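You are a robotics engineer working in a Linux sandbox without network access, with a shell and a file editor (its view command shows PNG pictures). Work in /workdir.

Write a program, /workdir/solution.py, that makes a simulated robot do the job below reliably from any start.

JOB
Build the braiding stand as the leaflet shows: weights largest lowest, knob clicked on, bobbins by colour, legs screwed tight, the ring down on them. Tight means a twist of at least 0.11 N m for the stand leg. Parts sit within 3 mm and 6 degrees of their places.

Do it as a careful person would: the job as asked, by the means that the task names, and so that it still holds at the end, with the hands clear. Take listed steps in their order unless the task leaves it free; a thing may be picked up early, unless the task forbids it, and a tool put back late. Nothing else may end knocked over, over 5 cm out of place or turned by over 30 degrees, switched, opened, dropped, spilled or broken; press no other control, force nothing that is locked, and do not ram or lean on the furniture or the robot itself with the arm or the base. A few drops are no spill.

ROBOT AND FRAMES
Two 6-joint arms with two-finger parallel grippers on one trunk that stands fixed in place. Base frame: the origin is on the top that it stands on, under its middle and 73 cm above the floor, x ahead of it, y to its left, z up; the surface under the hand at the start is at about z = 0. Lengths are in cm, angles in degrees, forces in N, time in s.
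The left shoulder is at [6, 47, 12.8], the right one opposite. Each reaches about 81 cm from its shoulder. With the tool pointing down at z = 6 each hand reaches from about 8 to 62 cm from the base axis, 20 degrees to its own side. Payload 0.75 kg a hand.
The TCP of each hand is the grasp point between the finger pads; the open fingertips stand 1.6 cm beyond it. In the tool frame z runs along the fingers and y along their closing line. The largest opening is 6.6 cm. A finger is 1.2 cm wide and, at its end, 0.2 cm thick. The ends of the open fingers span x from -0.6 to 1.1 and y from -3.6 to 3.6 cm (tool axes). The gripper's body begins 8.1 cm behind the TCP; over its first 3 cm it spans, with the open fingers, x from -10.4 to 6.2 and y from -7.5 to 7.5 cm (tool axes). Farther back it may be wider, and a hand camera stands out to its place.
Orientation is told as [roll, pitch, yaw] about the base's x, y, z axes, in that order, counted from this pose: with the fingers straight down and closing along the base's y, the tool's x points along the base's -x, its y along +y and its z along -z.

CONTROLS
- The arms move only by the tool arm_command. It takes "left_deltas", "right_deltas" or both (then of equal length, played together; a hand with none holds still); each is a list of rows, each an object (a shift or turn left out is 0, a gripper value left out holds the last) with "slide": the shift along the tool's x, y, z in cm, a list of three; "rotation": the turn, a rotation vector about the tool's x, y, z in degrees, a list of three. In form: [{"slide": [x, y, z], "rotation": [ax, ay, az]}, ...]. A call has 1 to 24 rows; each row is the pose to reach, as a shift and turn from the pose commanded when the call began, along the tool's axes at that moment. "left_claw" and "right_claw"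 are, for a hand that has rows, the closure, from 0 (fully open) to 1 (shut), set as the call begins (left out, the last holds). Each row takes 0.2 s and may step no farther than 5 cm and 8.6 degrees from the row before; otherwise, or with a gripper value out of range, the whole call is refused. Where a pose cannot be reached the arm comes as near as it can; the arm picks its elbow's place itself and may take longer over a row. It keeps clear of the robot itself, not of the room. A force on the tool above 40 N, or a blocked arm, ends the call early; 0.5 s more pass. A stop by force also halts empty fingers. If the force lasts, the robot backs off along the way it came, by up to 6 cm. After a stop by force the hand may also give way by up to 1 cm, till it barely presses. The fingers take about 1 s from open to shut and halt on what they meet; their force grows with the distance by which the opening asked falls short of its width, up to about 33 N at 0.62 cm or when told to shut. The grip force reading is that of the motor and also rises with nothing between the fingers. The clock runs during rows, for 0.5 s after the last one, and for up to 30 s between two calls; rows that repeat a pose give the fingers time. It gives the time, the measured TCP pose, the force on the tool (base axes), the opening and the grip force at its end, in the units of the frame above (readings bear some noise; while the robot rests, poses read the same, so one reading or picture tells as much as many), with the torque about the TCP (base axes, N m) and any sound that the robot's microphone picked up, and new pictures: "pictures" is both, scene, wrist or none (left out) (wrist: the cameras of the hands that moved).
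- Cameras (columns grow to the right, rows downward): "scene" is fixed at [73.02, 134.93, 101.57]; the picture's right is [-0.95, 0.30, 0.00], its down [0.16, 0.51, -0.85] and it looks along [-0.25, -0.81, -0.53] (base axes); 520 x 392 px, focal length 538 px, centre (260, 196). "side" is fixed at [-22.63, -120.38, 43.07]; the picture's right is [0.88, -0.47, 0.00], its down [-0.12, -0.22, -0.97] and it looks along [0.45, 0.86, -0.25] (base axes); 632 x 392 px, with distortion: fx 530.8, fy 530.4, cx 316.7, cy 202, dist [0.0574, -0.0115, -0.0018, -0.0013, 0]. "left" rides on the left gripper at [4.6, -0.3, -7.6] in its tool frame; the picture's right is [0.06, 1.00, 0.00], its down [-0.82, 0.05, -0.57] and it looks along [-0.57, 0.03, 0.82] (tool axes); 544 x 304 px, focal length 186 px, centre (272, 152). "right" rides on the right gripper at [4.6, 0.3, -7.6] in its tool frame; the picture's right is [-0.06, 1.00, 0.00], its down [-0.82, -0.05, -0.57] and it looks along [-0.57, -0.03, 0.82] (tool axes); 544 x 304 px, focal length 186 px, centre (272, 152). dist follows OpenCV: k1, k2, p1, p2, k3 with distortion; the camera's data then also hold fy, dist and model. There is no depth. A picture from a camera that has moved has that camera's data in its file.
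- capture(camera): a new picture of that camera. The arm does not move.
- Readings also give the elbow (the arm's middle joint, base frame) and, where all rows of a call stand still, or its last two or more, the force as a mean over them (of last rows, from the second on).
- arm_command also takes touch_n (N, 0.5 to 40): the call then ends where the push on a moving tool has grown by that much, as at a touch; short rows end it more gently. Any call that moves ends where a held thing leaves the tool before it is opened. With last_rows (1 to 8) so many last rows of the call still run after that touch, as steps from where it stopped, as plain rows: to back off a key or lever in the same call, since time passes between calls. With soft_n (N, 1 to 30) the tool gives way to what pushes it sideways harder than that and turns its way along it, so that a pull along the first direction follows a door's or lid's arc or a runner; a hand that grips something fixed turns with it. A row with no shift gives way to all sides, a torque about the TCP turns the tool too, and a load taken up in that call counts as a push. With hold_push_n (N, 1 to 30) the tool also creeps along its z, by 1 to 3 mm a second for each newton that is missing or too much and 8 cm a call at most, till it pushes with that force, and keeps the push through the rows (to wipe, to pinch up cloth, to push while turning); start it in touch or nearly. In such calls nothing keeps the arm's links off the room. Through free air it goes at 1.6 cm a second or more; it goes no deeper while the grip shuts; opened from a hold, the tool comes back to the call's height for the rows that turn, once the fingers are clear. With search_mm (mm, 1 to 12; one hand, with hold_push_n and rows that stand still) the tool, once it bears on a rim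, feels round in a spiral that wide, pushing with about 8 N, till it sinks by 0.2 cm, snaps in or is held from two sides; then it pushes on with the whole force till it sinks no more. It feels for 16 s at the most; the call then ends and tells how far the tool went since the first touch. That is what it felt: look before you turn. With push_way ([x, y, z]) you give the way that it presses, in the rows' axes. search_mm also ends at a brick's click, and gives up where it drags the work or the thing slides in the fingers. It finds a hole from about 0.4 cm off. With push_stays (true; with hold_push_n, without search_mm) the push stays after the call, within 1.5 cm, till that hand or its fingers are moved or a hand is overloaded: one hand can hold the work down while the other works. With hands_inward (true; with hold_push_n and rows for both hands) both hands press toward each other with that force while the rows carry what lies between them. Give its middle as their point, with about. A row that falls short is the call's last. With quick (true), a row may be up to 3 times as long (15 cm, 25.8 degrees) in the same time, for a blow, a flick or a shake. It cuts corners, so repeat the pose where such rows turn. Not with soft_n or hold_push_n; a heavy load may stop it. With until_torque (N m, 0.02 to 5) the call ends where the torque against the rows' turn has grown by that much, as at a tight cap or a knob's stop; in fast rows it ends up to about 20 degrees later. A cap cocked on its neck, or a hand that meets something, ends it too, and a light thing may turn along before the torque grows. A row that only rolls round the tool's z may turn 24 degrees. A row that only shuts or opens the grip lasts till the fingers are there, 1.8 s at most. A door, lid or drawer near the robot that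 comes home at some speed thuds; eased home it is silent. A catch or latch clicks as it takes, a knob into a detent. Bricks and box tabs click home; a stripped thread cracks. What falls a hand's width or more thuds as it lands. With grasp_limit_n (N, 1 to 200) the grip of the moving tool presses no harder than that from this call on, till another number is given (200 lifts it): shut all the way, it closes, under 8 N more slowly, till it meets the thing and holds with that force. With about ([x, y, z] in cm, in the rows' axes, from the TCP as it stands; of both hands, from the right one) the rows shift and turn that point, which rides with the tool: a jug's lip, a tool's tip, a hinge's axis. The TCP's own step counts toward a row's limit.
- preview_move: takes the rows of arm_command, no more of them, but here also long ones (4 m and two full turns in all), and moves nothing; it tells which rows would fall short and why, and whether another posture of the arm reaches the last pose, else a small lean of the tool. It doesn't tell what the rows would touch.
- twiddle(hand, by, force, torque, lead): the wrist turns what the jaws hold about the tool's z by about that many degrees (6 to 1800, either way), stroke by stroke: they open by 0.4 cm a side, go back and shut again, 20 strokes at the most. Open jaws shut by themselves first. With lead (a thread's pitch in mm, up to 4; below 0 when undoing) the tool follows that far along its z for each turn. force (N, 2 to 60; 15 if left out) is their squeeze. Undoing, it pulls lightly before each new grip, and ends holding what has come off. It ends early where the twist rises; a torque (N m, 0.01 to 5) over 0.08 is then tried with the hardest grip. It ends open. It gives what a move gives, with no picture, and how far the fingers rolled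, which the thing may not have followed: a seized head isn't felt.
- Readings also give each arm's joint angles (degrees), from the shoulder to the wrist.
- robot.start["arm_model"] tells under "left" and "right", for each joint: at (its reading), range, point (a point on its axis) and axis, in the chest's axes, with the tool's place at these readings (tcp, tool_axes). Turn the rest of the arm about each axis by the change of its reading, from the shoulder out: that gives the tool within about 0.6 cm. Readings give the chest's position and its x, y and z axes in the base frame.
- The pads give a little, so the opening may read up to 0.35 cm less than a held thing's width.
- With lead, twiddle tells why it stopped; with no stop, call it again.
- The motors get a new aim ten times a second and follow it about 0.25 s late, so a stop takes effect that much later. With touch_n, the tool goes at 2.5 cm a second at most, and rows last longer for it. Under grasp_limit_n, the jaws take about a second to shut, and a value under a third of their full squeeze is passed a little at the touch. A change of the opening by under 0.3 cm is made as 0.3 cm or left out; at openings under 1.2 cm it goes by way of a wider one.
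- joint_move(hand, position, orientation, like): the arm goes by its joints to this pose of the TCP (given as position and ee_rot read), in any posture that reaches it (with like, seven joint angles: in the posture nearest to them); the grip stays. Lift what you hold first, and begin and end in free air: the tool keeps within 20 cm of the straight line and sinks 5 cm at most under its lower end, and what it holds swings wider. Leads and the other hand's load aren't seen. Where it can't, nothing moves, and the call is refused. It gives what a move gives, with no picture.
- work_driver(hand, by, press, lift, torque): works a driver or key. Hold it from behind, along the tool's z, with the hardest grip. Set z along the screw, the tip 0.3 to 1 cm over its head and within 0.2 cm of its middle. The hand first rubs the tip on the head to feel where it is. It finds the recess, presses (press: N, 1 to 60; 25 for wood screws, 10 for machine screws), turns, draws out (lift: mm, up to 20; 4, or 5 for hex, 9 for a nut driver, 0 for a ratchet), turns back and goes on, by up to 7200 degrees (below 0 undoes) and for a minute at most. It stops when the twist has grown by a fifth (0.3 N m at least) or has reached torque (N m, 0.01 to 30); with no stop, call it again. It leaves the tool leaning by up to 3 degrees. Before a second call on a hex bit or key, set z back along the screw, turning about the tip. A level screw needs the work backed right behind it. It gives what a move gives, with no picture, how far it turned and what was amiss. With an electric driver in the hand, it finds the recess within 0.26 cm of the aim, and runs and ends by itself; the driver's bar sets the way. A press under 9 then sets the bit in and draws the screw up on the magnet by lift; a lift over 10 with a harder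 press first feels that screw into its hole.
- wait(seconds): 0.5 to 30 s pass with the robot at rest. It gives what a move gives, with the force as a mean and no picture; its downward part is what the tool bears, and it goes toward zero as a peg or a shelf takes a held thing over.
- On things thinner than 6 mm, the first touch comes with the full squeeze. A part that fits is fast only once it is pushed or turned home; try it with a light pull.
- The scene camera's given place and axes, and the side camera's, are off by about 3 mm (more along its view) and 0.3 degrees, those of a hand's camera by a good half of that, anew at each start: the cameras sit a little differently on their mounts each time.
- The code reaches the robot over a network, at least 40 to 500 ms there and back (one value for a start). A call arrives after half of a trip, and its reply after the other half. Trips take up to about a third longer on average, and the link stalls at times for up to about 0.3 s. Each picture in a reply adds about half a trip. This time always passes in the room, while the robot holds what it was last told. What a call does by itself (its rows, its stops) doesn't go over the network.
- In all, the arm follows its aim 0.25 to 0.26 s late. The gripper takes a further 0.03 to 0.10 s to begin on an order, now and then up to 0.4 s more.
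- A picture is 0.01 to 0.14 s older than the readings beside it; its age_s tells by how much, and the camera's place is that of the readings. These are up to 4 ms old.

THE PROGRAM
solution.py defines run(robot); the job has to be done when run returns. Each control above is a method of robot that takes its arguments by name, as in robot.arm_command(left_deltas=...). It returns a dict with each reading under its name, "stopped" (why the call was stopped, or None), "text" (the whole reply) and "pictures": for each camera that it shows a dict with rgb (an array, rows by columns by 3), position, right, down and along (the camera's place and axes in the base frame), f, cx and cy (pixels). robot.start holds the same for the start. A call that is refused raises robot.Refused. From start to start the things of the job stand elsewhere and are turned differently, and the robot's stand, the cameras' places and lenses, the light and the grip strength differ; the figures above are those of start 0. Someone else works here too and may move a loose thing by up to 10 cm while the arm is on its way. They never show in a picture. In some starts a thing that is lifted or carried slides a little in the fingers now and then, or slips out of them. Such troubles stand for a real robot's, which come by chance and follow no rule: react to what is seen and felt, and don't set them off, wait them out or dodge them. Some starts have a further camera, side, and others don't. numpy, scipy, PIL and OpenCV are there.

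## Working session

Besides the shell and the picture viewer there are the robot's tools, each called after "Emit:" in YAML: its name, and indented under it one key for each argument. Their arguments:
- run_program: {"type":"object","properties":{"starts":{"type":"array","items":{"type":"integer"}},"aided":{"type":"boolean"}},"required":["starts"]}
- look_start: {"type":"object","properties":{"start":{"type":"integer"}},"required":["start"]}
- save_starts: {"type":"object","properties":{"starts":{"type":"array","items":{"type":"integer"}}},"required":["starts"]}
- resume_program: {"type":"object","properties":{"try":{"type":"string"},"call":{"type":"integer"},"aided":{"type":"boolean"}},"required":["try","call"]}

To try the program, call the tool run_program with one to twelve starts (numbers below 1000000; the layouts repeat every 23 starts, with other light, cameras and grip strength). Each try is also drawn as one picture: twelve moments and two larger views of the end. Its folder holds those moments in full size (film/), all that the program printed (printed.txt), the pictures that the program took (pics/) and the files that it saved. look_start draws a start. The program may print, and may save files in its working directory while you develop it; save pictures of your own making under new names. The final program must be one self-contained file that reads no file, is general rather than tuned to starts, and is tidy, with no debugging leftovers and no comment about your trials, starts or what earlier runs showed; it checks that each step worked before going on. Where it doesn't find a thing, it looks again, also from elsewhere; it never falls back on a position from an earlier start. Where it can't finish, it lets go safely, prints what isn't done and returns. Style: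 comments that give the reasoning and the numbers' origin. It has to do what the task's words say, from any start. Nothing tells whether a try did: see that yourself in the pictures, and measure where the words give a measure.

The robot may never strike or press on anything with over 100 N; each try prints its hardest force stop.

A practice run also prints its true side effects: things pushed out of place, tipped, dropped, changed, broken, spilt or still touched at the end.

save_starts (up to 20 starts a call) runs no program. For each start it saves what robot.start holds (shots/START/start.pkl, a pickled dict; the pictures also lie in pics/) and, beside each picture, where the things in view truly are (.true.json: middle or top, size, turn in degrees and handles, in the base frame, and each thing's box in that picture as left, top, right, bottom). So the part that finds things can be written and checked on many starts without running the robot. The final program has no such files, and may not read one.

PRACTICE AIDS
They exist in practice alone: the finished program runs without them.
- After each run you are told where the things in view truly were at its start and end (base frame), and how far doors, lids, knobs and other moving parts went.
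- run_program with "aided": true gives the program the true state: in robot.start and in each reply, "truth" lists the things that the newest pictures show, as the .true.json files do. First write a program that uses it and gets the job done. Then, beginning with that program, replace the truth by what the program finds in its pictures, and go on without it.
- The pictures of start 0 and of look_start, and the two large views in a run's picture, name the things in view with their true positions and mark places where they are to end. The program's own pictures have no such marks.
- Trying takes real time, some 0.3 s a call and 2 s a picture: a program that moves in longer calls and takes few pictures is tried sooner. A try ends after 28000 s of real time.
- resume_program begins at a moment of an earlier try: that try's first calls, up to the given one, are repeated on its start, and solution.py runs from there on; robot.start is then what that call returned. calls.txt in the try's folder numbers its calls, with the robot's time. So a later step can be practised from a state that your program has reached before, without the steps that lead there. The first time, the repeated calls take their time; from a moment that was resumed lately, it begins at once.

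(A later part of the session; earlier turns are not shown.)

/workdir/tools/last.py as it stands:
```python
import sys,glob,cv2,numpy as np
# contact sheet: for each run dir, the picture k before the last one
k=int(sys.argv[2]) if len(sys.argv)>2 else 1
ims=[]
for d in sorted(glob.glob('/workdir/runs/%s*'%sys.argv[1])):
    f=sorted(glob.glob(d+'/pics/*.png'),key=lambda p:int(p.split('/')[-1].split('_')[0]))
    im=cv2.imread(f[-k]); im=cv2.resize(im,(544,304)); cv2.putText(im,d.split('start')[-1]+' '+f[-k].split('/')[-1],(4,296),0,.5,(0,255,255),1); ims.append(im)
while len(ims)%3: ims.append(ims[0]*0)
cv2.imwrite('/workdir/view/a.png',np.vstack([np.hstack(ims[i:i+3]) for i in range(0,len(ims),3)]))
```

Emit:
run_program:
  starts: [168,169,170,171,172,173,174,175,176,177,178,180]

```text
start 168: the program ran to its end; ended at 1422 s after 819 calls; force stops 0; side effects: none; picture: runs/043_start168/film.png
truly, at the start (base frame, cm): braiding stand base middle [27.4, -1.3, 4.1], turned -94.0 degrees; largest counterweight middle [40.1, -42.1, 0.6], turned 117.0 degrees; large counterweight middle [17.5, -19.1, 0.6], turned 176.0 degrees; small counterweight middle [44.3, -19.3, 0.6], turned 150.0 degrees; smallest counterweight middle [56.3, -27.2, 0.6], turned -14.0 degrees; braiding bobbin middle [43.0, -26.4, 1.8], turned -74.0 degrees; braiding bobbin middle [26.6, -33.9, 1.8], turned -12.0 degrees; braiding bobbin middle [25.8, -18.7, 1.8], turned 94.0 degrees; braiding bobbin middle [35.1, -25.0, 1.8], turned -83.0 degrees; braiding bobbin middle [42.2, -32.5, 1.8], turned -64.0 degrees; braiding bobbin middle [11.2, -24.9, 1.8], turned 20.0 degrees; braiding bobbin middle [17.8, -30.4, 1.8], turned 29.0 degrees; braiding bobbin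 middle [33.7, -18.1, 1.8], turned -87.0 degrees; top ring middle [40.2, 26.5, 0.8], turned -89.0 degrees; weight knob middle [50.9, -35.9, 1.1], turned -98.0 degrees; stand leg middle [23.6, 32.6, 8.7], turned -119.0 degrees
truly, at the end (base frame, cm): braiding stand base middle [27.2, -2.0, 4.1], turned -93.0 degrees; largest counterweight middle [27.2, -2.0, 2.8], turned -171.0 degrees; large counterweight middle [27.2, -2.0, 4.0], turned -154.0 degrees; small counterweight middle [27.2, -1.9, 5.2], turned 177.0 degrees; smallest counterweight middle [27.1, -2.0, 6.4], turned -47.0 degrees; braiding bobbin middle [18.2, 1.6, 4.0], turned -48.0 degrees; braiding bobbin middle [36.2, -5.5, 4.0], turned 16.0 degrees; braiding bobbin middle [36.5, 0.6, 4.0], turned 78.0 degrees; braiding bobbin middle [17.8, -4.6, 4.0], turned -86.0 degrees; braiding bobbin middle [23.6, -11.0, 4.0], turned -66.0 degrees; braiding bobbin middle [30.7, 7.0, 4.0], turned 31.0 degrees; braiding bobbin middle [24.5, 7.3, 4.0], turned 51.0 degrees; braiding bobbin middle [29.8, -11.3, 4.0], turned -101.0 degrees; top ring middle [27.2, -2.0, 16.0], turned -93.0 degrees; weight knob middle [27.2, -2.0, 8.2], turned -40.0 degrees; stand leg middle [31.0, -6.2, 9.5], turned -107.0 degrees

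start 169: the program ran to its end; ended at 1331 s after 787 calls; force stops 0; side effects: none; picture: runs/043_start169/film.png
truly, at the start (base frame, cm): braiding stand base middle [25.3, -1.6, 4.1], turned -6.0 degrees; largest counterweight middle [49.5, -26.5, 0.6], turned -89.0 degrees; large counterweight middle [18.9, -33.8, 0.6], turned -27.0 degrees; small counterweight middle [39.5, -30.5, 0.6], turned -82.0 degrees; smallest counterweight middle [40.9, -16.6, 0.6], turned -179.0 degrees; braiding bobbin middle [31.5, -24.7, 1.8], turned -97.0 degrees; braiding bobbin middle [28.0, -37.9, 1.8], turned 49.0 degrees; braiding bobbin middle [25.7, -18.5, 1.8], turned -84.0 degrees; braiding bobbin middle [41.8, -23.7, 1.8], turned -8.0 degrees; braiding bobbin middle [42.9, -43.3, 1.8], turned 28.0 degrees; braiding bobbin middle [15.2, -19.8, 1.8], turned 79.0 degrees; braiding bobbin middle [29.5, -30.7, 1.8], turned -98.0 degrees; braiding bobbin middle [34.4, -18.7, 1.8], turned -98.0 degrees; top ring middle [41.8, 22.9, 0.8], turned -175.0 degrees; weight knob middle [56.9, -29.8, 1.1], turned 84.0 degrees; stand leg middle [27.4, 32.4, 8.7], turned -125.0 degrees
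truly, at the end (base frame, cm): braiding stand base middle [24.9, -1.9, 4.1], turned -4.0 degrees; largest counterweight middle [24.9, -1.9, 2.8], turned -78.0 degrees; large counterweight middle [24.9, -1.9, 4.0], turned 29.0 degrees; small counterweight middle [24.9, -1.9, 5.2], turned -57.0 degrees; smallest counterweight middle [24.9, -1.9, 6.4], turned -124.0 degrees; braiding bobbin middle [21.2, -10.9, 4.0], turned -116.0 degrees; braiding bobbin middle [28.6, 7.1, 4.0], turned 108.0 degrees; braiding bobbin middle [22.4, 7.4, 4.0], turned -75.0 degrees; braiding bobbin middle [27.4, -11.3, 4.0], turned 34.0 degrees; braiding bobbin middle [33.9, -5.6, 4.0], turned 72.0 degrees; braiding bobbin middle [16.0, 1.8, 4.0], turned 90.0 degrees; braiding bobbin middle [34.3, 0.6, 4.0], turned -75.0 degrees; braiding bobbin middle [15.6, -4.4, 4.0], turned -86.0 degrees; top ring middle [24.9, -1.9, 16.0], turned 176.0 degrees; weight knob middle [24.9, -1.9, 8.2], turned -146.0 degrees; stand leg middle [28.7, -6.1, 9.5], turned -115.0 degrees

start 170: the program ran to its end; ended at 1767 s after 857 calls; force stops 0; side effects: none; picture: runs/043_start170/film.png
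truly, at the start (base frame, cm): braiding stand base middle [29.0, 4.0, 4.1], turned -90.0 degrees; largest counterweight middle [49.4, -27.3, 0.6], turned -169.0 degrees; large counterweight middle [42.2, -15.1, 0.6], turned -98.0 degrees; small counterweight middle [34.7, -28.3, 0.6], turned -112.0 degrees; smallest counterweight middle [32.0, -36.9, 0.6], turned -114.0 degrees; braiding bobbin middle [24.1, -19.4, 1.8], turned 66.0 degrees; braiding bobbin middle [10.2, -35.0, 1.8], turned -27.0 degrees; braiding bobbin middle [15.2, -11.3, 1.8], turned 55.0 degrees; braiding bobbin middle [26.1, -28.6, 1.8], turned -77.0 degrees; braiding bobbin middle [12.4, -26.3, 1.8], turned -150.0 degrees; braiding bobbin middle [8.1, -9.2, 1.8], turned 106.0 degrees; braiding bobbin middle [9.0, -18.2, 1.8], turned -74.0 degrees; braiding bobbin middle [34.5, -13.6, 1.8], turned 36.0 degrees; top ring middle [36.4, 31.7, 0.8], turned -76.0 degrees; weight knob middle [25.6, -13.1, 1.1], turned 171.0 degrees; stand leg middle [16.3, 37.1, 8.7], turned -103.0 degrees
truly, at the end (base frame, cm): braiding stand base middle [29.0, 3.3, 4.1], turned -90.0 degrees; largest counterweight middle [29.0, 3.3, 2.8], turned -109.0 degrees; large counterweight middle [29.0, 3.3, 4.0], turned -38.0 degrees; small counterweight middle [29.0, 3.3, 5.2], turned -82.0 degrees; braiding bobbin middle [38.2, 0.1, 4.0], turned 66.0 degrees; braiding bobbin middle [19.8, 6.4, 4.0], turned 170.0 degrees; braiding bobbin middle [38.2, 6.4, 4.0], turned 86.0 degrees; braiding bobbin middle [19.8, 0.1, 4.0], turned -38.0 degrees; braiding bobbin middle [25.9, -6.0, 4.0], turned 165.0 degrees; braiding bobbin middle [32.1, 12.5, 4.0], turned 150.0 degrees; braiding bobbin middle [32.1, -6.0,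 4.0], turned -97.0 degrees; braiding bobbin middle [25.9, 12.4, 4.0], turned 66.0 degrees; top ring middle [29.0, 3.2, 16.0], turned -90.0 degrees; weight knob middle [29.0, 3.3, 8.2], turned 157.0 degrees; stand leg middle [25.0, -0.7, 9.5], turned -149.0 degrees; stand leg middle [33.0, -0.7, 9.5], turned -74.0 degrees

start 171: the program ran to its end; ended at 1678 s after 857 calls; force stops 0; side effects: none; picture: runs/043_start171/film.png
truly, at the start (base frame, cm): braiding stand base middle [35.7, 10.2, 4.1], turned -92.0 degrees; largest counterweight middle [41.5, -20.0, 0.6], turned -153.0 degrees; large counterweight middle [15.4, 6.2, 0.6], turned 108.0 degrees; small counterweight middle [9.9, -17.8, 0.6], turned -87.0 degrees; smallest counterweight middle [41.5, -12.2, 0.6], turned 47.0 degrees; braiding bobbin middle [33.1, -19.0, 1.8], turned 52.0 degrees; braiding bobbin middle [18.5, -32.8, 1.8], turned -23.0 degrees; braiding bobbin middle [14.6, -9.2, 1.8], turned 119.0 degrees; braiding bobbin middle [38.8, -29.7, 1.8], turned 89.0 degrees; braiding bobbin middle [46.1, -38.7, 1.8], turned -125.0 degrees; braiding bobbin middle [25.7, -20.0, 1.8], turned -75.0 degrees; braiding bobbin middle [18.5, -22.8, 1.8], turned 178.0 degrees; braiding bobbin middle [23.6, -7.7, 1.8], turned 13.0 degrees; top ring middle [37.4, 35.0, 0.8], turned -76.0 degrees; weight knob middle [49.4, -16.6, 1.1], turned -125.0 degrees; stand leg middle [9.4, 32.4, 8.7], turned -69.0 degrees
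truly, at the end (base frame, cm): braiding stand base middle [35.6, 10.7, 4.1], turned -91.0 degrees; largest counterweight middle [35.6, 10.8, 2.8], turned -94.0 degrees; large counterweight middle [35.5, 10.7, 4.0], turned 107.0 degrees; smallest counterweight middle [35.6, 10.7, 6.4], turned 90.0 degrees; braiding bobbin middle [26.5, 13.9, 4.0], turned 111.0 degrees; braiding bobbin middle [44.7, 7.5, 4.0], turned 78.0 degrees; braiding bobbin middle [44.8, 13.7, 4.0], turned 172.0 degrees; braiding bobbin middle [26.4, 7.7, 4.0], turned 142.0 degrees; braiding bobbin middle [38.8, 19.8, 4.0], turned -85.0 degrees; braiding bobbin middle [32.4, 1.5, 4.0], turned -105.0 degrees; braiding bobbin middle [38.6, 1.5, 4.0], turned 173.0 degrees; braiding bobbin middle [32.6, 19.9, 4.0], turned 42.0 degrees; top ring middle [35.6, 10.6, 16.0], turned -91.0 degrees; weight knob middle [35.6, 10.7, 8.2], turned -66.0 degrees; stand leg middle [39.5, 6.7, 9.5], turned -38.0 degrees; stand leg middle [31.5, 6.8, 9.5], turned -50.0 degrees

start 172: the program ran to its end; ended at 1438 s after 838 calls; force stops 0; side effects: none; picture: runs/043_start172/film.png
truly, at the start (base frame, cm): braiding stand base middle [33.2, -0.1, 4.1], turned -3.0 degrees; largest counterweight middle [40.2, -45.9, 0.6], turned 83.0 degrees; large counterweight middle [38.6, -30.3, 0.6], turned 19.0 degrees; small counterweight middle [20.2, -17.7, 0.6], turned -89.0 degrees; smallest counterweight middle [42.8, -20.1, 0.6], turned -76.0 degrees; braiding bobbin middle [27.1, -29.3, 1.8], turned -100.0 degrees; braiding bobbin middle [20.1, -42.1, 1.8], turned -52.0 degrees; braiding bobbin middle [26.0, -19.1, 1.8], turned -142.0 degrees; braiding bobbin middle [32.5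, -32.5, 1.8], turned -87.0 degrees; braiding bobbin middle [26.8, -35.7, 1.8], turned -154.0 degrees; braiding bobbin middle [8.3, -22.9, 1.8], turned -45.0 degrees; braiding bobbin middle [21.3, -25.4, 1.8], turned 87.0 degrees; braiding bobbin middle [32.6, -20.6, 1.8], turned -55.0 degrees; top ring middle [41.0, 24.0, 0.8], turned -70.0 degrees; weight knob middle [50.7, -30.3, 1.1], turned -151.0 degrees; stand leg middle [21.0, 36.0, 8.7], turned -74.0 degrees
truly, at the end (base frame, cm): braiding stand base middle [32.6, -0.8, 4.1], turned -5.0 degrees; largest counterweight middle [32.5, -0.8, 2.8], turned 168.0 degrees; large counterweight middle [32.5, -0.8, 4.0], turned 59.0 degrees; small counterweight middle [32.5, -0.8, 5.2], turned -32.0 degrees; smallest counterweight middle [32.6, -0.8, 6.4], turned -65.0 degrees; braiding bobbin middle [36.4, 8.0, 4.0], turned -123.0 degrees; braiding bobbin middle [28.7, -9.7, 4.0], turned -174.0 degrees; braiding bobbin middle [34.9, -10.3, 4.0], turned -101.0 degrees; braiding bobbin middle [30.2, 8.6, 4.0], turned -15.0 degrees; braiding bobbin middle [41.4, -4.7, 4.0], turned -127.0 degrees; braiding bobbin middle [23.6, 3.0, 4.0], turned -79.0 degrees; braiding bobbin middle [23.1, -3.2, 4.0], turned 92.0 degrees; braiding bobbin middle [41.9, 1.5, 4.0], turned -58.0 degrees; top ring middle [32.6, -0.9, 16.0], turned 175.0 degrees; weight knob middle [32.6, -0.8, 8.2], turned -110.0 degrees; stand leg middle [36.2, -5.2, 9.5], turned -108.0 degrees

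start 173: the program ran to its end; ended at 1615 s after 827 calls; force stops 0; side effects: none; picture: runs/043_start173/film.png
truly, at the start (base frame, cm): braiding stand base middle [32.7, -0.4, 4.1], turned -88.0 degrees; largest counterweight middle [7.3, -17.1, 0.6], turned 65.0 degrees; large counterweight middle [23.5, -22.6, 0.6], turned -168.0 degrees; small counterweight middle [43.0, -43.3, 0.6], turned 73.0 degrees; smallest counterweight middle [42.4, -18.1, 0.6], turned 19.0 degrees; braiding bobbin middle [41.2, -25.0, 1.8], turned 116.0 degrees; braiding bobbin middle [22.8, -43.3, 1.8], turned 79.0 degrees; braiding bobbin middle [13.9, -5.6, 1.8], turned 53.0 degrees; braiding bobbin middle [31.4, -24.3, 1.8], turned -43.0 degrees; braiding bobbin middle [31.0, -39.4, 1.8], turned -108.0 degrees; braiding bobbin middle [25.7, -33.3, 1.8], turned -171.0 degrees; braiding bobbin middle [18.9, -37.9, 1.8], turned -1.0 degrees; braiding bobbin middle [33.6, -16.5, 1.8], turned 160.0 degrees; top ring middle [41.1, 28.0, 0.8], turned -75.0 degrees; weight knob middle [57.4, -28.0, 1.1], turned 4.0 degrees; stand leg middle [25.6, 36.7, 8.7], turned -97.0 degrees
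truly, at the end (base frame, cm): braiding stand base middle [32.4, -1.0, 4.1], turned -89.0 degrees; large counterweight middle [32.4, -1.0, 4.0], turned -121.0 degrees; small counterweight middle [32.4, -1.1, 5.2], turned 134.0 degrees; smallest counterweight middle [32.4, -1.0, 6.4], turned 19.0 degrees; braiding bobbin middle [41.7, -3.9, 4.0], turned 148.0 degrees; braiding bobbin middle [23.2, 1.8, 4.0], turned 155.0 degrees; braiding bobbin middle [41.5, 2.3, 4.0], turned 54.0 degrees; braiding bobbin middle [23.3, -4.3, 4.0], turned 9.0 degrees; braiding bobbin middle [35.3, 8.2, 4.0], turned -62.0 degrees; braiding bobbin middle [29.5, -10.3, 4.0], turned 174.0 degrees; braiding bobbin middle [35.7, -10.1, 4.0], turned 23.0 degrees; braiding bobbin middle [29.1, 8.1, 4.0], turned 161.0 degrees; top ring middle [32.4, -1.1, 16.0], turned -178.0 degrees; stand leg middle [36.5, -4.9, 9.5], turned -131.0 degrees; stand leg middle [28.5, -5.1, 9.5], turned -94.0 degrees; stand leg middle [36.3, 3.1, 9.5], turned -80.0 degrees

start 174: the program ran to its end; ended at 1618 s after 890 calls; force stops 0; side effects: none; picture: runs/043_start174/film.png
truly, at the start (base frame, cm): braiding stand base middle [35.2, 9.2, 4.1], turned -89.0 degrees; largest counterweight middle [41.7, -28.7, 0.6], turned -106.0 degrees; large counterweight middle [6.6, -23.6, 0.6], turned 114.0 degrees; small counterweight middle [49.2, -24.0, 0.6], turned -118.0 degrees; smallest counterweight middle [44.4, -9.5, 0.6], turned -161.0 degrees; braiding bobbin middle [51.6, -17.0, 1.8], turned 17.0 degrees; braiding bobbin middle [13.7, -29.6, 1.8], turned -26.0 degrees; braiding bobbin middle [11.2, 2.8, 1.8], turned -12.0 degrees; braiding bobbin middle [28.1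, -27.6, 1.8], turned 82.0 degrees; braiding bobbin middle [43.2, -39.6, 1.8], turned -170.0 degrees; braiding bobbin middle [34.0, -20.0, 1.8], turned 46.0 degrees; braiding bobbin middle [12.4, -17.3, 1.8], turned -86.0 degrees; braiding bobbin middle [29.8, -10.8, 1.8], turned 29.0 degrees; top ring middle [40.4, 36.0, 0.8], turned -83.0 degrees; weight knob middle [54.5, -29.7, 1.1], turned -100.0 degrees; stand leg middle [10.7, 32.8, 8.7], turned -74.0 degrees
truly, at the end (base frame, cm): braiding stand base middle [35.0, 9.2, 4.1], turned -89.0 degrees; largest counterweight middle [35.0, 9.2, 2.8], turned -106.0 degrees; large counterweight middle [35.0, 9.2, 4.0], turned 130.0 degrees; small counterweight middle [35.0, 9.2, 5.2], turned -103.0 degrees; smallest counterweight middle [35.0, 9.2, 6.4], turned -146.0 degrees; braiding bobbin middle [44.3, 6.3, 4.0], turned 48.0 degrees; braiding bobbin middle [25.8, 12.2, 4.0], turned -128.0 degrees; braiding bobbin middle [44.2, 12.4, 4.0], turned 113.0 degrees; braiding bobbin middle [25.9, 6.0, 4.0], turned 110.0 degrees; braiding bobbin middle [38.0, 18.4, 4.0], turned -126.0 degrees; braiding bobbin middle [32.1, 0.0, 4.0], turned 34.0 degrees; braiding bobbin middle [38.2, 0.1, 4.0], turned -97.0 degrees; braiding bobbin middle [31.8, 18.3, 4.0], turned 53.0 degrees; top ring middle [35.1, 9.2, 16.0], turned -89.0 degrees; weight knob middle [35.0, 9.2, 8.2], turned -54.0 degrees; stand leg middle [39.0, 13.3, 9.5], turned -69.0 degrees

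start 175: the program ran to its end; ended at 1684 s after 832 calls; force stops 0; side effects: none; picture: runs/043_start175/film.png
truly, at the start (base frame, cm): braiding stand base middle [32.7, 10.0, 4.1], turned -88.0 degrees; largest counterweight middle [9.4, -17.1, 0.6], turned 8.0 degrees; large counterweight middle [60.2, -24.2, 0.6], turned 103.0 degrees; small counterweight middle [44.0, -10.4, 0.6], turned -32.0 degrees; smallest counterweight middle [25.2, -33.7, 0.6], turned -46.0 degrees; braiding bobbin middle [24.9, -12.1, 1.8], turned 87.0 degrees; braiding bobbin middle [18.5, -27.0, 1.8], turned 77.0 degrees; braiding bobbin middle [9.8, -1.0, 1.8], turned -117.0 degrees; braiding bobbin middle [33.4, -14.9, 1.8], turned -71.0 degrees; braiding bobbin middle [45.1, -29.6, 1.8], turned -118.0 degrees; braiding bobbin middle [19.5, -18.8, 1.8], turned 113.0 degrees; braiding bobbin middle [32.3, -27.6, 1.8], turned -110.0 degrees; braiding bobbin middle [22.1, -6.4, 1.8], turned -125.0 degrees; top ring middle [37.4, 34.6, 0.8], turned -74.0 degrees; weight knob middle [50.5, -17.8, 1.1], turned 118.0 degrees; stand leg middle [22.2, 43.2, 8.7], turned -72.0 degrees
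truly, at the end (base frame, cm): braiding stand base middle [32.7, 10.0, 4.1], turned -88.0 degrees; largest counterweight middle [32.7, 10.0, 2.8], turned 10.0 degrees; large counterweight middle [32.6, 10.0, 4.0], turned 105.0 degrees; small counterweight middle [32.7, 10.0, 5.2], turned -15.0 degrees; smallest counterweight middle [32.6, 10.0, 6.4], turned -60.0 degrees; braiding bobbin middle [41.9, 7.2, 4.0], turned 84.0 degrees; braiding bobbin middle [23.4, 12.9, 4.0], turned 100.0 degrees; braiding bobbin middle [41.8, 13.3, 4.0], turned 23.0 degrees; braiding bobbin middle [23.6, 6.6, 4.0], turned -36.0 degrees; braiding bobbin middle [29.8, 0.7, 4.0], turned -127.0 degrees; braiding bobbin middle [35.6, 19.3, 4.0], turned -164.0 degrees; braiding bobbin middle [36.0, 0.9, 4.0], turned -79.0 degrees; braiding bobbin middle [29.4, 19.1, 4.0], turned -113.0 degrees; top ring middle [32.7, 9.9, 16.0], turned -88.0 degrees; weight knob middle [32.7, 10.0, 8.2], turned 150.0 degrees; stand leg middle [28.6, 13.9, 9.5], turned -98.0 degrees

start 176: the program ran to its end; ended at 1689 s after 865 calls; force stops 0; side effects: none; picture: runs/043_start176/film.png
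truly, at the start (base frame, cm): braiding stand base middle [34.4, -1.4, 4.1], turned -90.0 degrees; largest counterweight middle [6.5, -21.5, 0.6], turned -148.0 degrees; large counterweight middle [42.1, -20.4, 0.6], turned -100.0 degrees; small counterweight middle [50.4, -30.9, 0.6], turned 35.0 degrees; smallest counterweight middle [22.9, -48.4, 0.6], turned 41.0 degrees; braiding bobbin middle [29.0, -25.0, 1.8], turned 113.0 degrees; braiding bobbin middle [19.5, -35.7, 1.8], turned -86.0 degrees; braiding bobbin middle [13.6, -9.5, 1.8], turned -110.0 degrees; braiding bobbin middle [37.9, -28.3, 1.8], turned -85.0 degrees; braiding bobbin middle [32.2, -38.9, 1.8], turned -91.0 degrees; braiding bobbin middle [17.3, -22.7, 1.8], turned 178.0 degrees; braiding bobbin middle [26.2, -32.9, 1.8], turned -126.0 degrees; braiding bobbin middle [30.5, -18.5, 1.8], turned -117.0 degrees; top ring middle [40.8, 27.6, 0.8], turned 1.0 degrees; weight knob middle [41.5, -36.8, 1.1], turned -78.0 degrees; stand leg middle [12.7, 29.7, 8.7], turned -93.0 degrees
truly, at the end (base frame, cm): braiding stand base middle [34.0, -1.8, 4.1], turned -90.0 degrees; largest counterweight middle [34.0, -1.8, 2.8], turned -149.0 degrees; large counterweight middle [34.1, -1.8, 4.0], turned -92.0 degrees; small counterweight middle [34.0, -1.8, 5.2], turned 79.0 degrees; smallest counterweight middle [34.0, -1.8, 6.4], turned -158.0 degrees; braiding bobbin middle [43.2, -4.8, 4.0], turned 128.0 degrees; braiding bobbin middle [24.8, 1.3, 4.0], turned -54.0 degrees; braiding bobbin middle [43.2, 1.4, 4.0], turned -67.0 degrees; braiding bobbin middle [24.8, -4.9, 4.0], turned -38.0 degrees; braiding bobbin middle [37.1, 7.4, 4.0], turned -35.0 degrees; braiding bobbin middle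 [30.9, -11.0, 4.0], turned 127.0 degrees; braiding bobbin middle [37.1, -11.0, 4.0], turned -113.0 degrees; braiding bobbin middle [30.9, 7.5, 4.0], turned -97.0 degrees; top ring middle [34.1, -1.8, 16.0], turned -90.0 degrees; weight knob middle [34.0, -1.8, 8.2], turned -53.0 degrees; stand leg middle [38.0, -5.8, 9.5], turned -87.0 degrees

start 177: the program ran to its end; ended at 1396 s after 802 calls; force stops 0; side effects: none; picture: runs/043_start177/film.png
truly, at the start (base frame, cm): braiding stand base middle [29.0, -1.4, 4.1], turned 85.0 degrees; largest counterweight middle [42.7, -32.3, 0.6], turned -86.0 degrees; large counterweight middle [19.9, -46.9, 0.6], turned 70.0 degrees; small counterweight middle [43.2, -18.8, 0.6], turned -121.0 degrees; smallest counterweight middle [41.4, -46.2, 0.6], turned 90.0 degrees; braiding bobbin middle [31.9, -24.5, 1.8], turned -83.0 degrees; braiding bobbin middle [27.0, -42.4, 1.8], turned 95.0 degrees; braiding bobbin middle [21.1, -20.2, 1.8], turned -88.0 degrees; braiding bobbin middle [32.4, -34.4, 1.8], turned -124.0 degrees; braiding bobbin middle [35.4, -46.7, 1.8], turned -123.0 degrees; braiding bobbin middle [3.8, -17.0, 1.8], turned 101.0 degrees; braiding bobbin middle [19.4, -32.8, 1.8], turned -97.0 degrees; braiding bobbin middle [32.3, -18.1, 1.8], turned -89.0 degrees; top ring middle [41.1, 26.4, 0.8], turned -88.0 degrees; weight knob middle [36.3, -40.5, 1.1], turned -92.0 degrees; stand leg middle [23.0, 37.8, 8.7], turned -99.0 degrees
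truly, at the end (base frame, cm): braiding stand base middle [28.5, -1.8, 4.1], turned 88.0 degrees; largest counterweight middle [28.5, -1.8, 2.8], turned -15.0 degrees; large counterweight middle [28.5, -1.8, 4.0], turned 82.0 degrees; small counterweight middle [28.5, -1.8, 5.2], turned -94.0 degrees; smallest counterweight middle [28.5, -1.8, 6.4], turned 146.0 degrees; braiding bobbin middle [19.4, 1.7, 4.0], turned -87.0 degrees; braiding bobbin middle [37.5, -5.3, 4.0], turned 124.0 degrees; braiding bobbin middle [37.8, 1.0, 4.0], turned -96.0 degrees; braiding bobbin middle [19.2, -4.5, 4.0], turned -85.0 degrees; braiding bobbin middle [32.0, 7.2, 4.0], turned -35.0 degrees; braiding bobbin middle [25.0, -10.8, 4.0], turned 49.0 degrees; braiding bobbin middle [31.2, -11.1, 4.0], turned -90.0 degrees; braiding bobbin middle [25.8, 7.5, 4.0], turned -85.0 degrees; top ring middle [28.5, -1.9, 16.0], turned 178.0 degrees; weight knob middle [28.5, -1.8, 8.2], turned -124.0 degrees; stand leg middle [32.3, -6.0, 9.5], turned -84.0 degrees

start 178: the program ran to its end; ended at 1472 s after 850 calls; force stops 0; side effects: none; picture: runs/043_start178/film.png
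truly, at the start (base frame, cm): braiding stand base middle [26.4, 5.1, 4.1], turned -84.0 degrees; largest counterweight middle [8.9, -26.1, 0.6], turned 110.0 degrees; large counterweight middle [59.7, -25.0, 0.6], turned 150.0 degrees; small counterweight middle [41.1, -23.9, 0.6], turned 81.0 degrees; smallest counterweight middle [8.6, -9.3, 0.6], turned 102.0 degrees; braiding bobbin middle [35.1, -21.0, 1.8], turned -95.0 degrees; braiding bobbin middle [19.5, -36.3, 1.8], turned 148.0 degrees; braiding bobbin middle [17.5, -14.4, 1.8], turned 149.0 degrees; braiding bobbin middle [46.2, -17.7, 1.8], turned 137.0 degrees; braiding bobbin middle [46.8, -43.1, 1.8], turned -30.0 degrees; braiding bobbin middle [28.2, -16.9, 1.8], turned -118.0 degrees; braiding bobbin middle [35.1, -30.3, 1.8], turned -147.0 degrees; braiding bobbin middle [38.7, -11.9, 1.8], turned -78.0 degrees; top ring middle [40.4, 32.0, 0.8], turned -99.0 degrees; weight knob middle [50.2, -31.7, 1.1], turned 179.0 degrees; stand leg middle [25.9, 40.8, 8.7], turned -92.0 degrees
truly, at the end (base frame, cm): braiding stand base middle [26.5, 5.2, 4.1], turned -81.0 degrees; largest counterweight middle [26.5, 5.1, 2.8], turned 118.0 degrees; large counterweight middle [26.6, 5.2, 4.0], turned -156.0 degrees; small counterweight middle [26.6, 5.2, 5.2], turned 150.0 degrees; smallest counterweight middle [26.5, 5.2, 6.4], turned 109.0 degrees; braiding bobbin middle [36.1, 3.6, 4.0], turned -88.0 degrees; braiding bobbin middle [17.0, 6.8, 4.0], turned 156.0 degrees; braiding bobbin middle [35.1, 9.7, 4.0], turned 172.0 degrees; braiding bobbin middle [17.9, 0.7, 4.0], turned 151.0 degrees; braiding bobbin middle [24.9, -4.4, 4.0], turned -28.0 degrees; braiding bobbin middle [28.2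, 14.8, 4.0], turned -102.0 degrees; braiding bobbin middle [31.0, -3.4, 4.0], turned -109.0 degrees; braiding bobbin middle [22.0, 13.8, 4.0], turned -26.0 degrees; top ring middle [26.6, 5.1, 16.0], turned -171.0 degrees; weight knob middle [26.5, 5.2, 8.2], turned -126.0 degrees; stand leg middle [22.0, 8.5, 9.5], turned -141.0 degrees
Mishap: the base is not where it was

start 180: the program ran to its end; ended at 1667 s after 838 calls; force stops 0; side effects: none; picture: runs/043_start180/film.png
truly, at the start (base frame, cm): braiding stand base middle [36.9, -0.7, 4.1], turned -84.0 degrees; largest counterweight middle [48.3, -43.9, 0.6], turned 176.0 degrees; large counterweight middle [11.7, -2.5, 0.6], turned 30.0 degrees; small counterweight middle [47.9, -23.9, 0.6], turned 167.0 degrees; smallest counterweight middle [40.1, -44.6, 0.6], turned 72.0 degrees; braiding bobbin middle [38.8, -25.6, 1.8], turned -100.0 degrees; braiding bobbin middle [23.2, -37.8, 1.8], turned 55.0 degrees; braiding bobbin middle [14.9, -10.6, 1.8], turned -137.0 degrees; braiding bobbin middle [21.7, -24.3, 1.8], turned 2.0 degrees; braiding bobbin middle [37.1, -35.2, 1.8], turned 114.0 degrees; braiding bobbin middle [12.3, -26.1, 1.8], turned 174.0 degrees; braiding bobbin middle [30.8, -35.4, 1.8], turned -76.0 degrees; braiding bobbin middle [30.9, -20.0, 1.8], turned -85.0 degrees; top ring middle [40.1, 31.3, 0.8], turned 107.0 degrees; weight knob middle [56.4, -30.9, 1.1], turned 13.0 degrees; stand leg middle [24.4, 33.5, 8.7], turned -109.0 degrees
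truly, at the end (base frame, cm): braiding stand base middle [36.4, -0.6, 4.1], turned -85.0 degrees; largest counterweight middle [36.4, -0.6, 2.8], turned -89.0 degrees; large counterweight middle [36.4, -0.6, 4.0], turned -40.0 degrees; small counterweight middle [36.4, -0.6, 5.2], turned 156.0 degrees; braiding bobbin middle [45.9, -2.9, 4.0], turned -78.0 degrees; braiding bobbin middle [27.0, 1.7, 4.0], turned 88.0 degrees; braiding bobbin middle [45.3, 3.3, 4.0], turned -122.0 degrees; braiding bobbin middle [27.6, -4.5, 4.0], turned -17.0 degrees; braiding bobbin middle [34.1, -10.0, 4.0], turned 122.0 degrees; braiding bobbin middle [38.7, 8.8, 4.0], turned 163.0 degrees; braiding bobbin middle [40.3, -9.5, 4.0], turned -41.0 degrees; braiding bobbin middle [32.6, 8.3, 4.0], turned -64.0 degrees; top ring middle [36.5, -0.6, 16.0], turned 5.0 degrees; weight knob middle [36.4, -0.6, 8.2], turned 33.0 degrees; stand leg middle [40.7, -4.2, 9.5], turned -96.0 degrees; stand leg middle [32.8, -4.9, 9.5], turned -99.0 degrees
```

```bash
cd /workdir && python3 tools/last.py 043_ 5; for d in runs/043_*; do echo $d $(cat $d/printed.txt | tr '\n' '|') snap:$(grep -ci snap $d/calls.txt) crack:$(grep -ci crack $d/calls.txt) thud:$(grep -ci thud $d/calls.txt); done; ls runs/043_start173; tail -5 runs/043_start173/calls.txt | cut -c1-250
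```

```text
runs/043_start168 snap:0 crack:0 thud:0
runs/043_start169 snap:0 crack:0 thud:0
runs/043_start170 snap:0 crack:0 thud:0
runs/043_start171 snap:0 crack:0 thud:0
runs/043_start172 snap:0 crack:0 thud:0
runs/043_start173 snap:0 crack:0 thud:0
runs/043_start174 snap:0 crack:0 thud:0
runs/043_start175 snap:0 crack:0 thud:0
runs/043_start176 snap:0 crack:0 thud:0
runs/043_start177 snap:0 crack:0 thud:0
runs/043_start178 Mishap: the base is not where it was| snap:0 crack:0 thud:0
runs/043_start180 snap:0 crack:0 thud:0
calls.txt
film
film.png
pics
printed.txt
solution.py
823 1605.4 s arm_command
824 1606.6 s arm_command
825 1608.0 s arm_command
826 1613.7 s arm_command
827 1614.8 s arm_command
```

View /workdir/view/a.png

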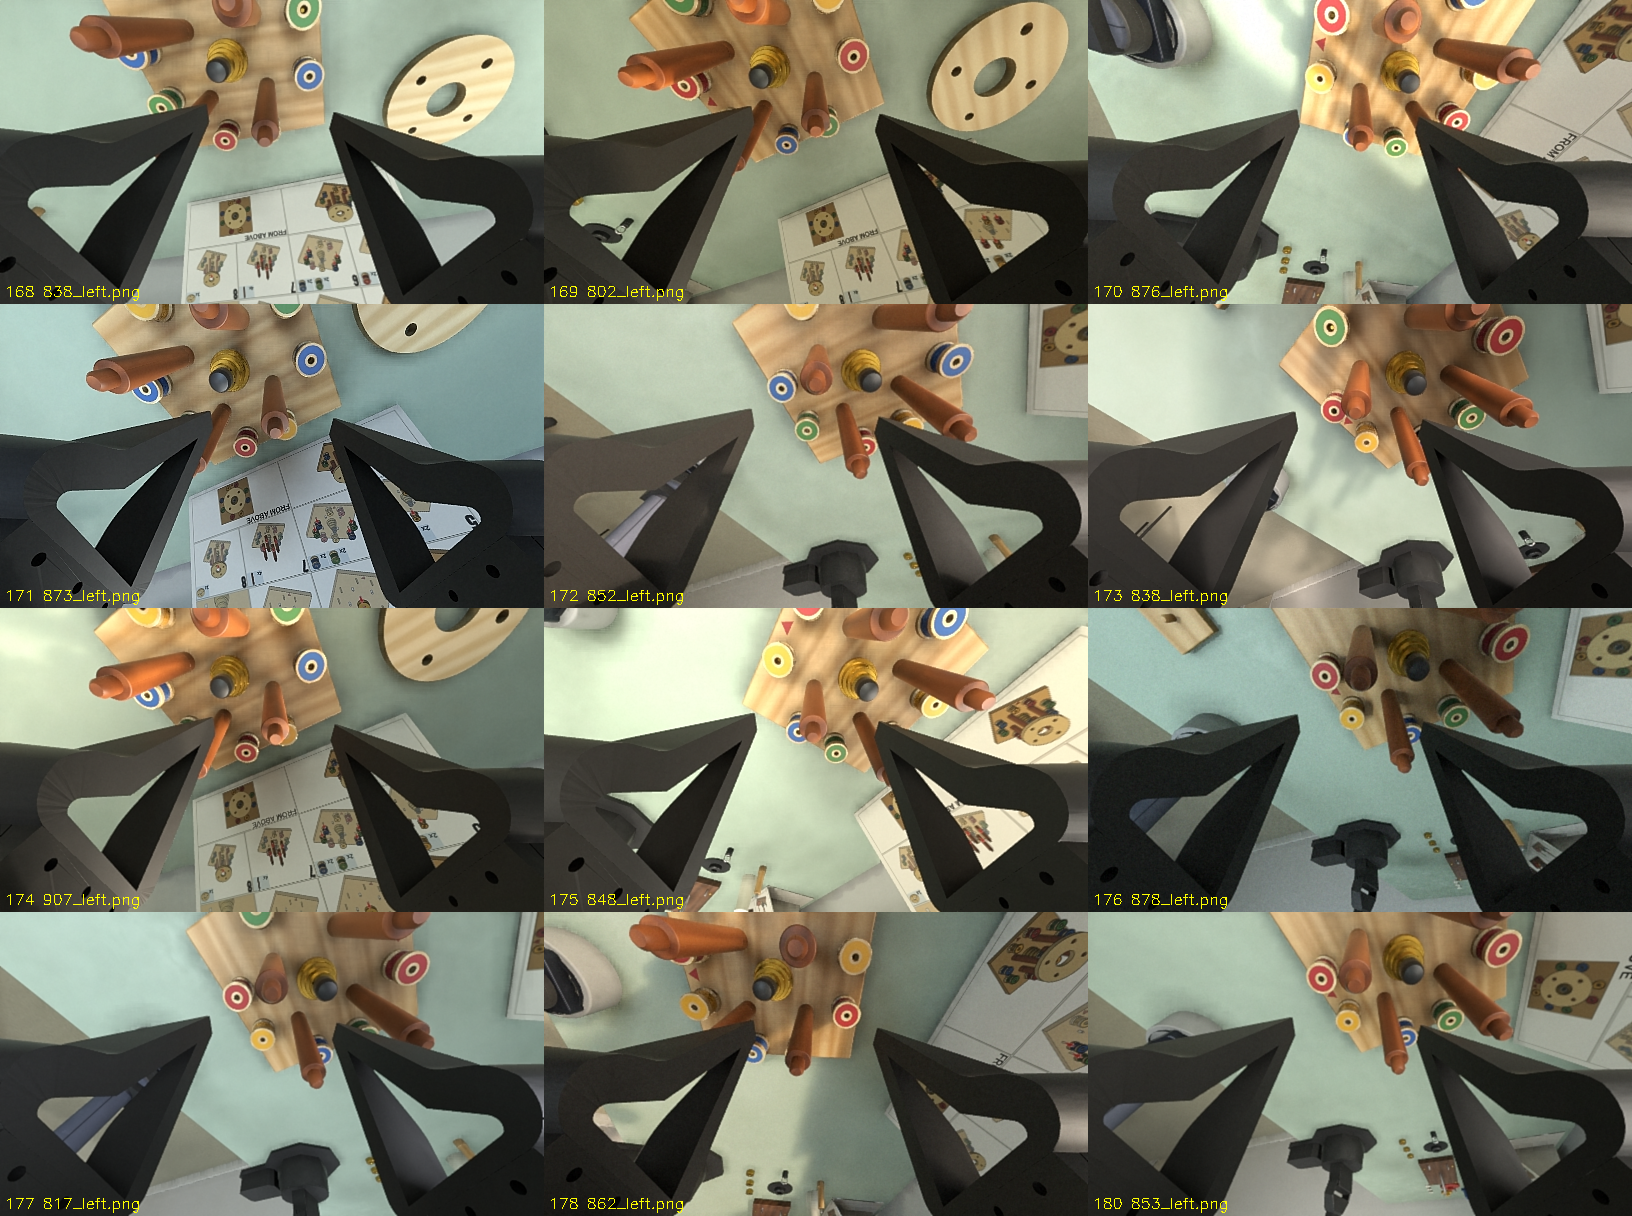

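View /workdir/runs/043_start173/film.png

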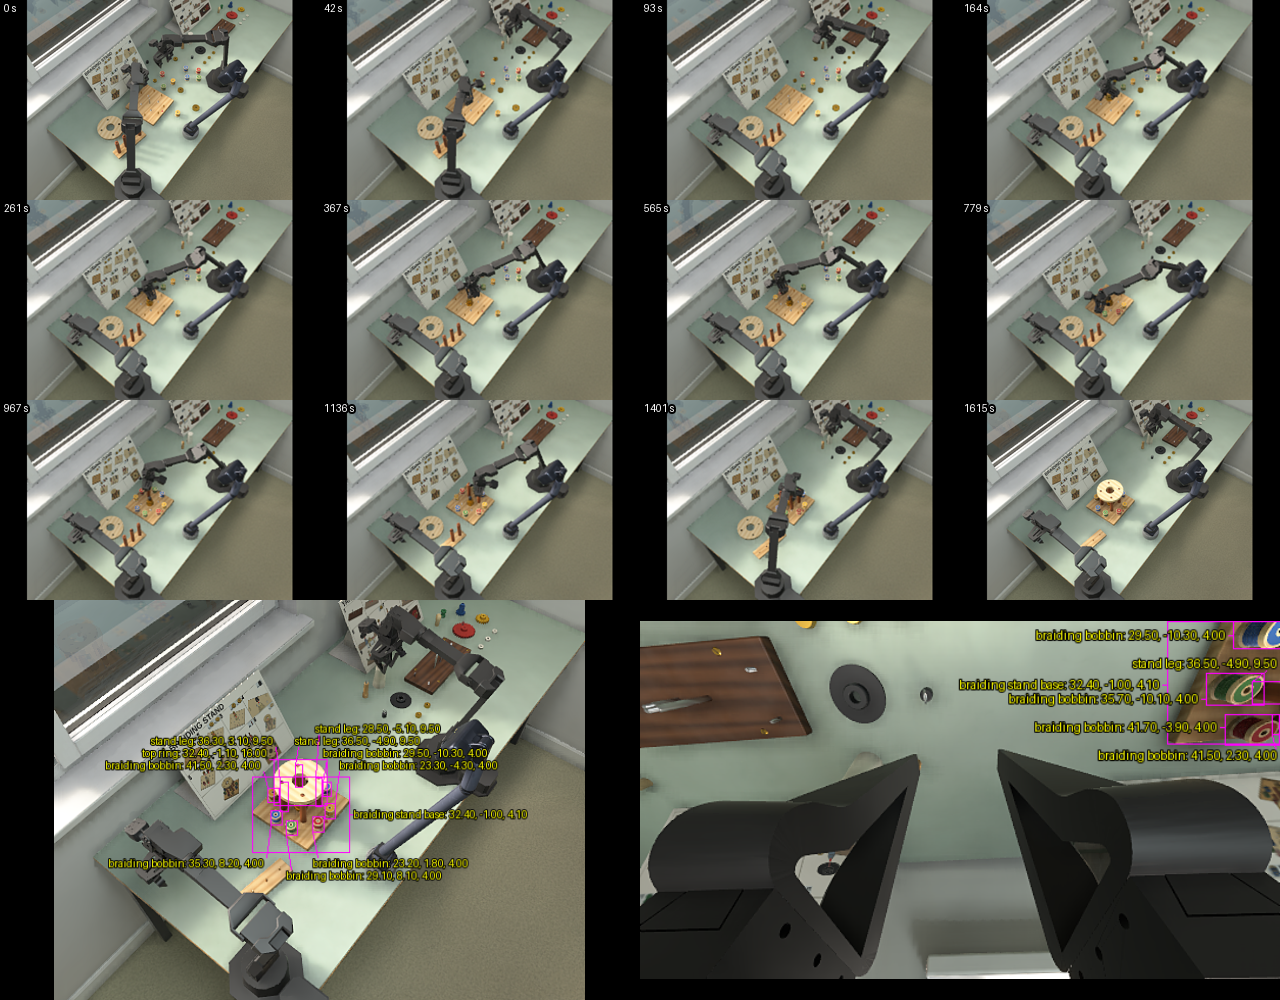

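```bash
cd /workdir; cmp solution.py final_043.py
```

```text
(no output)
```

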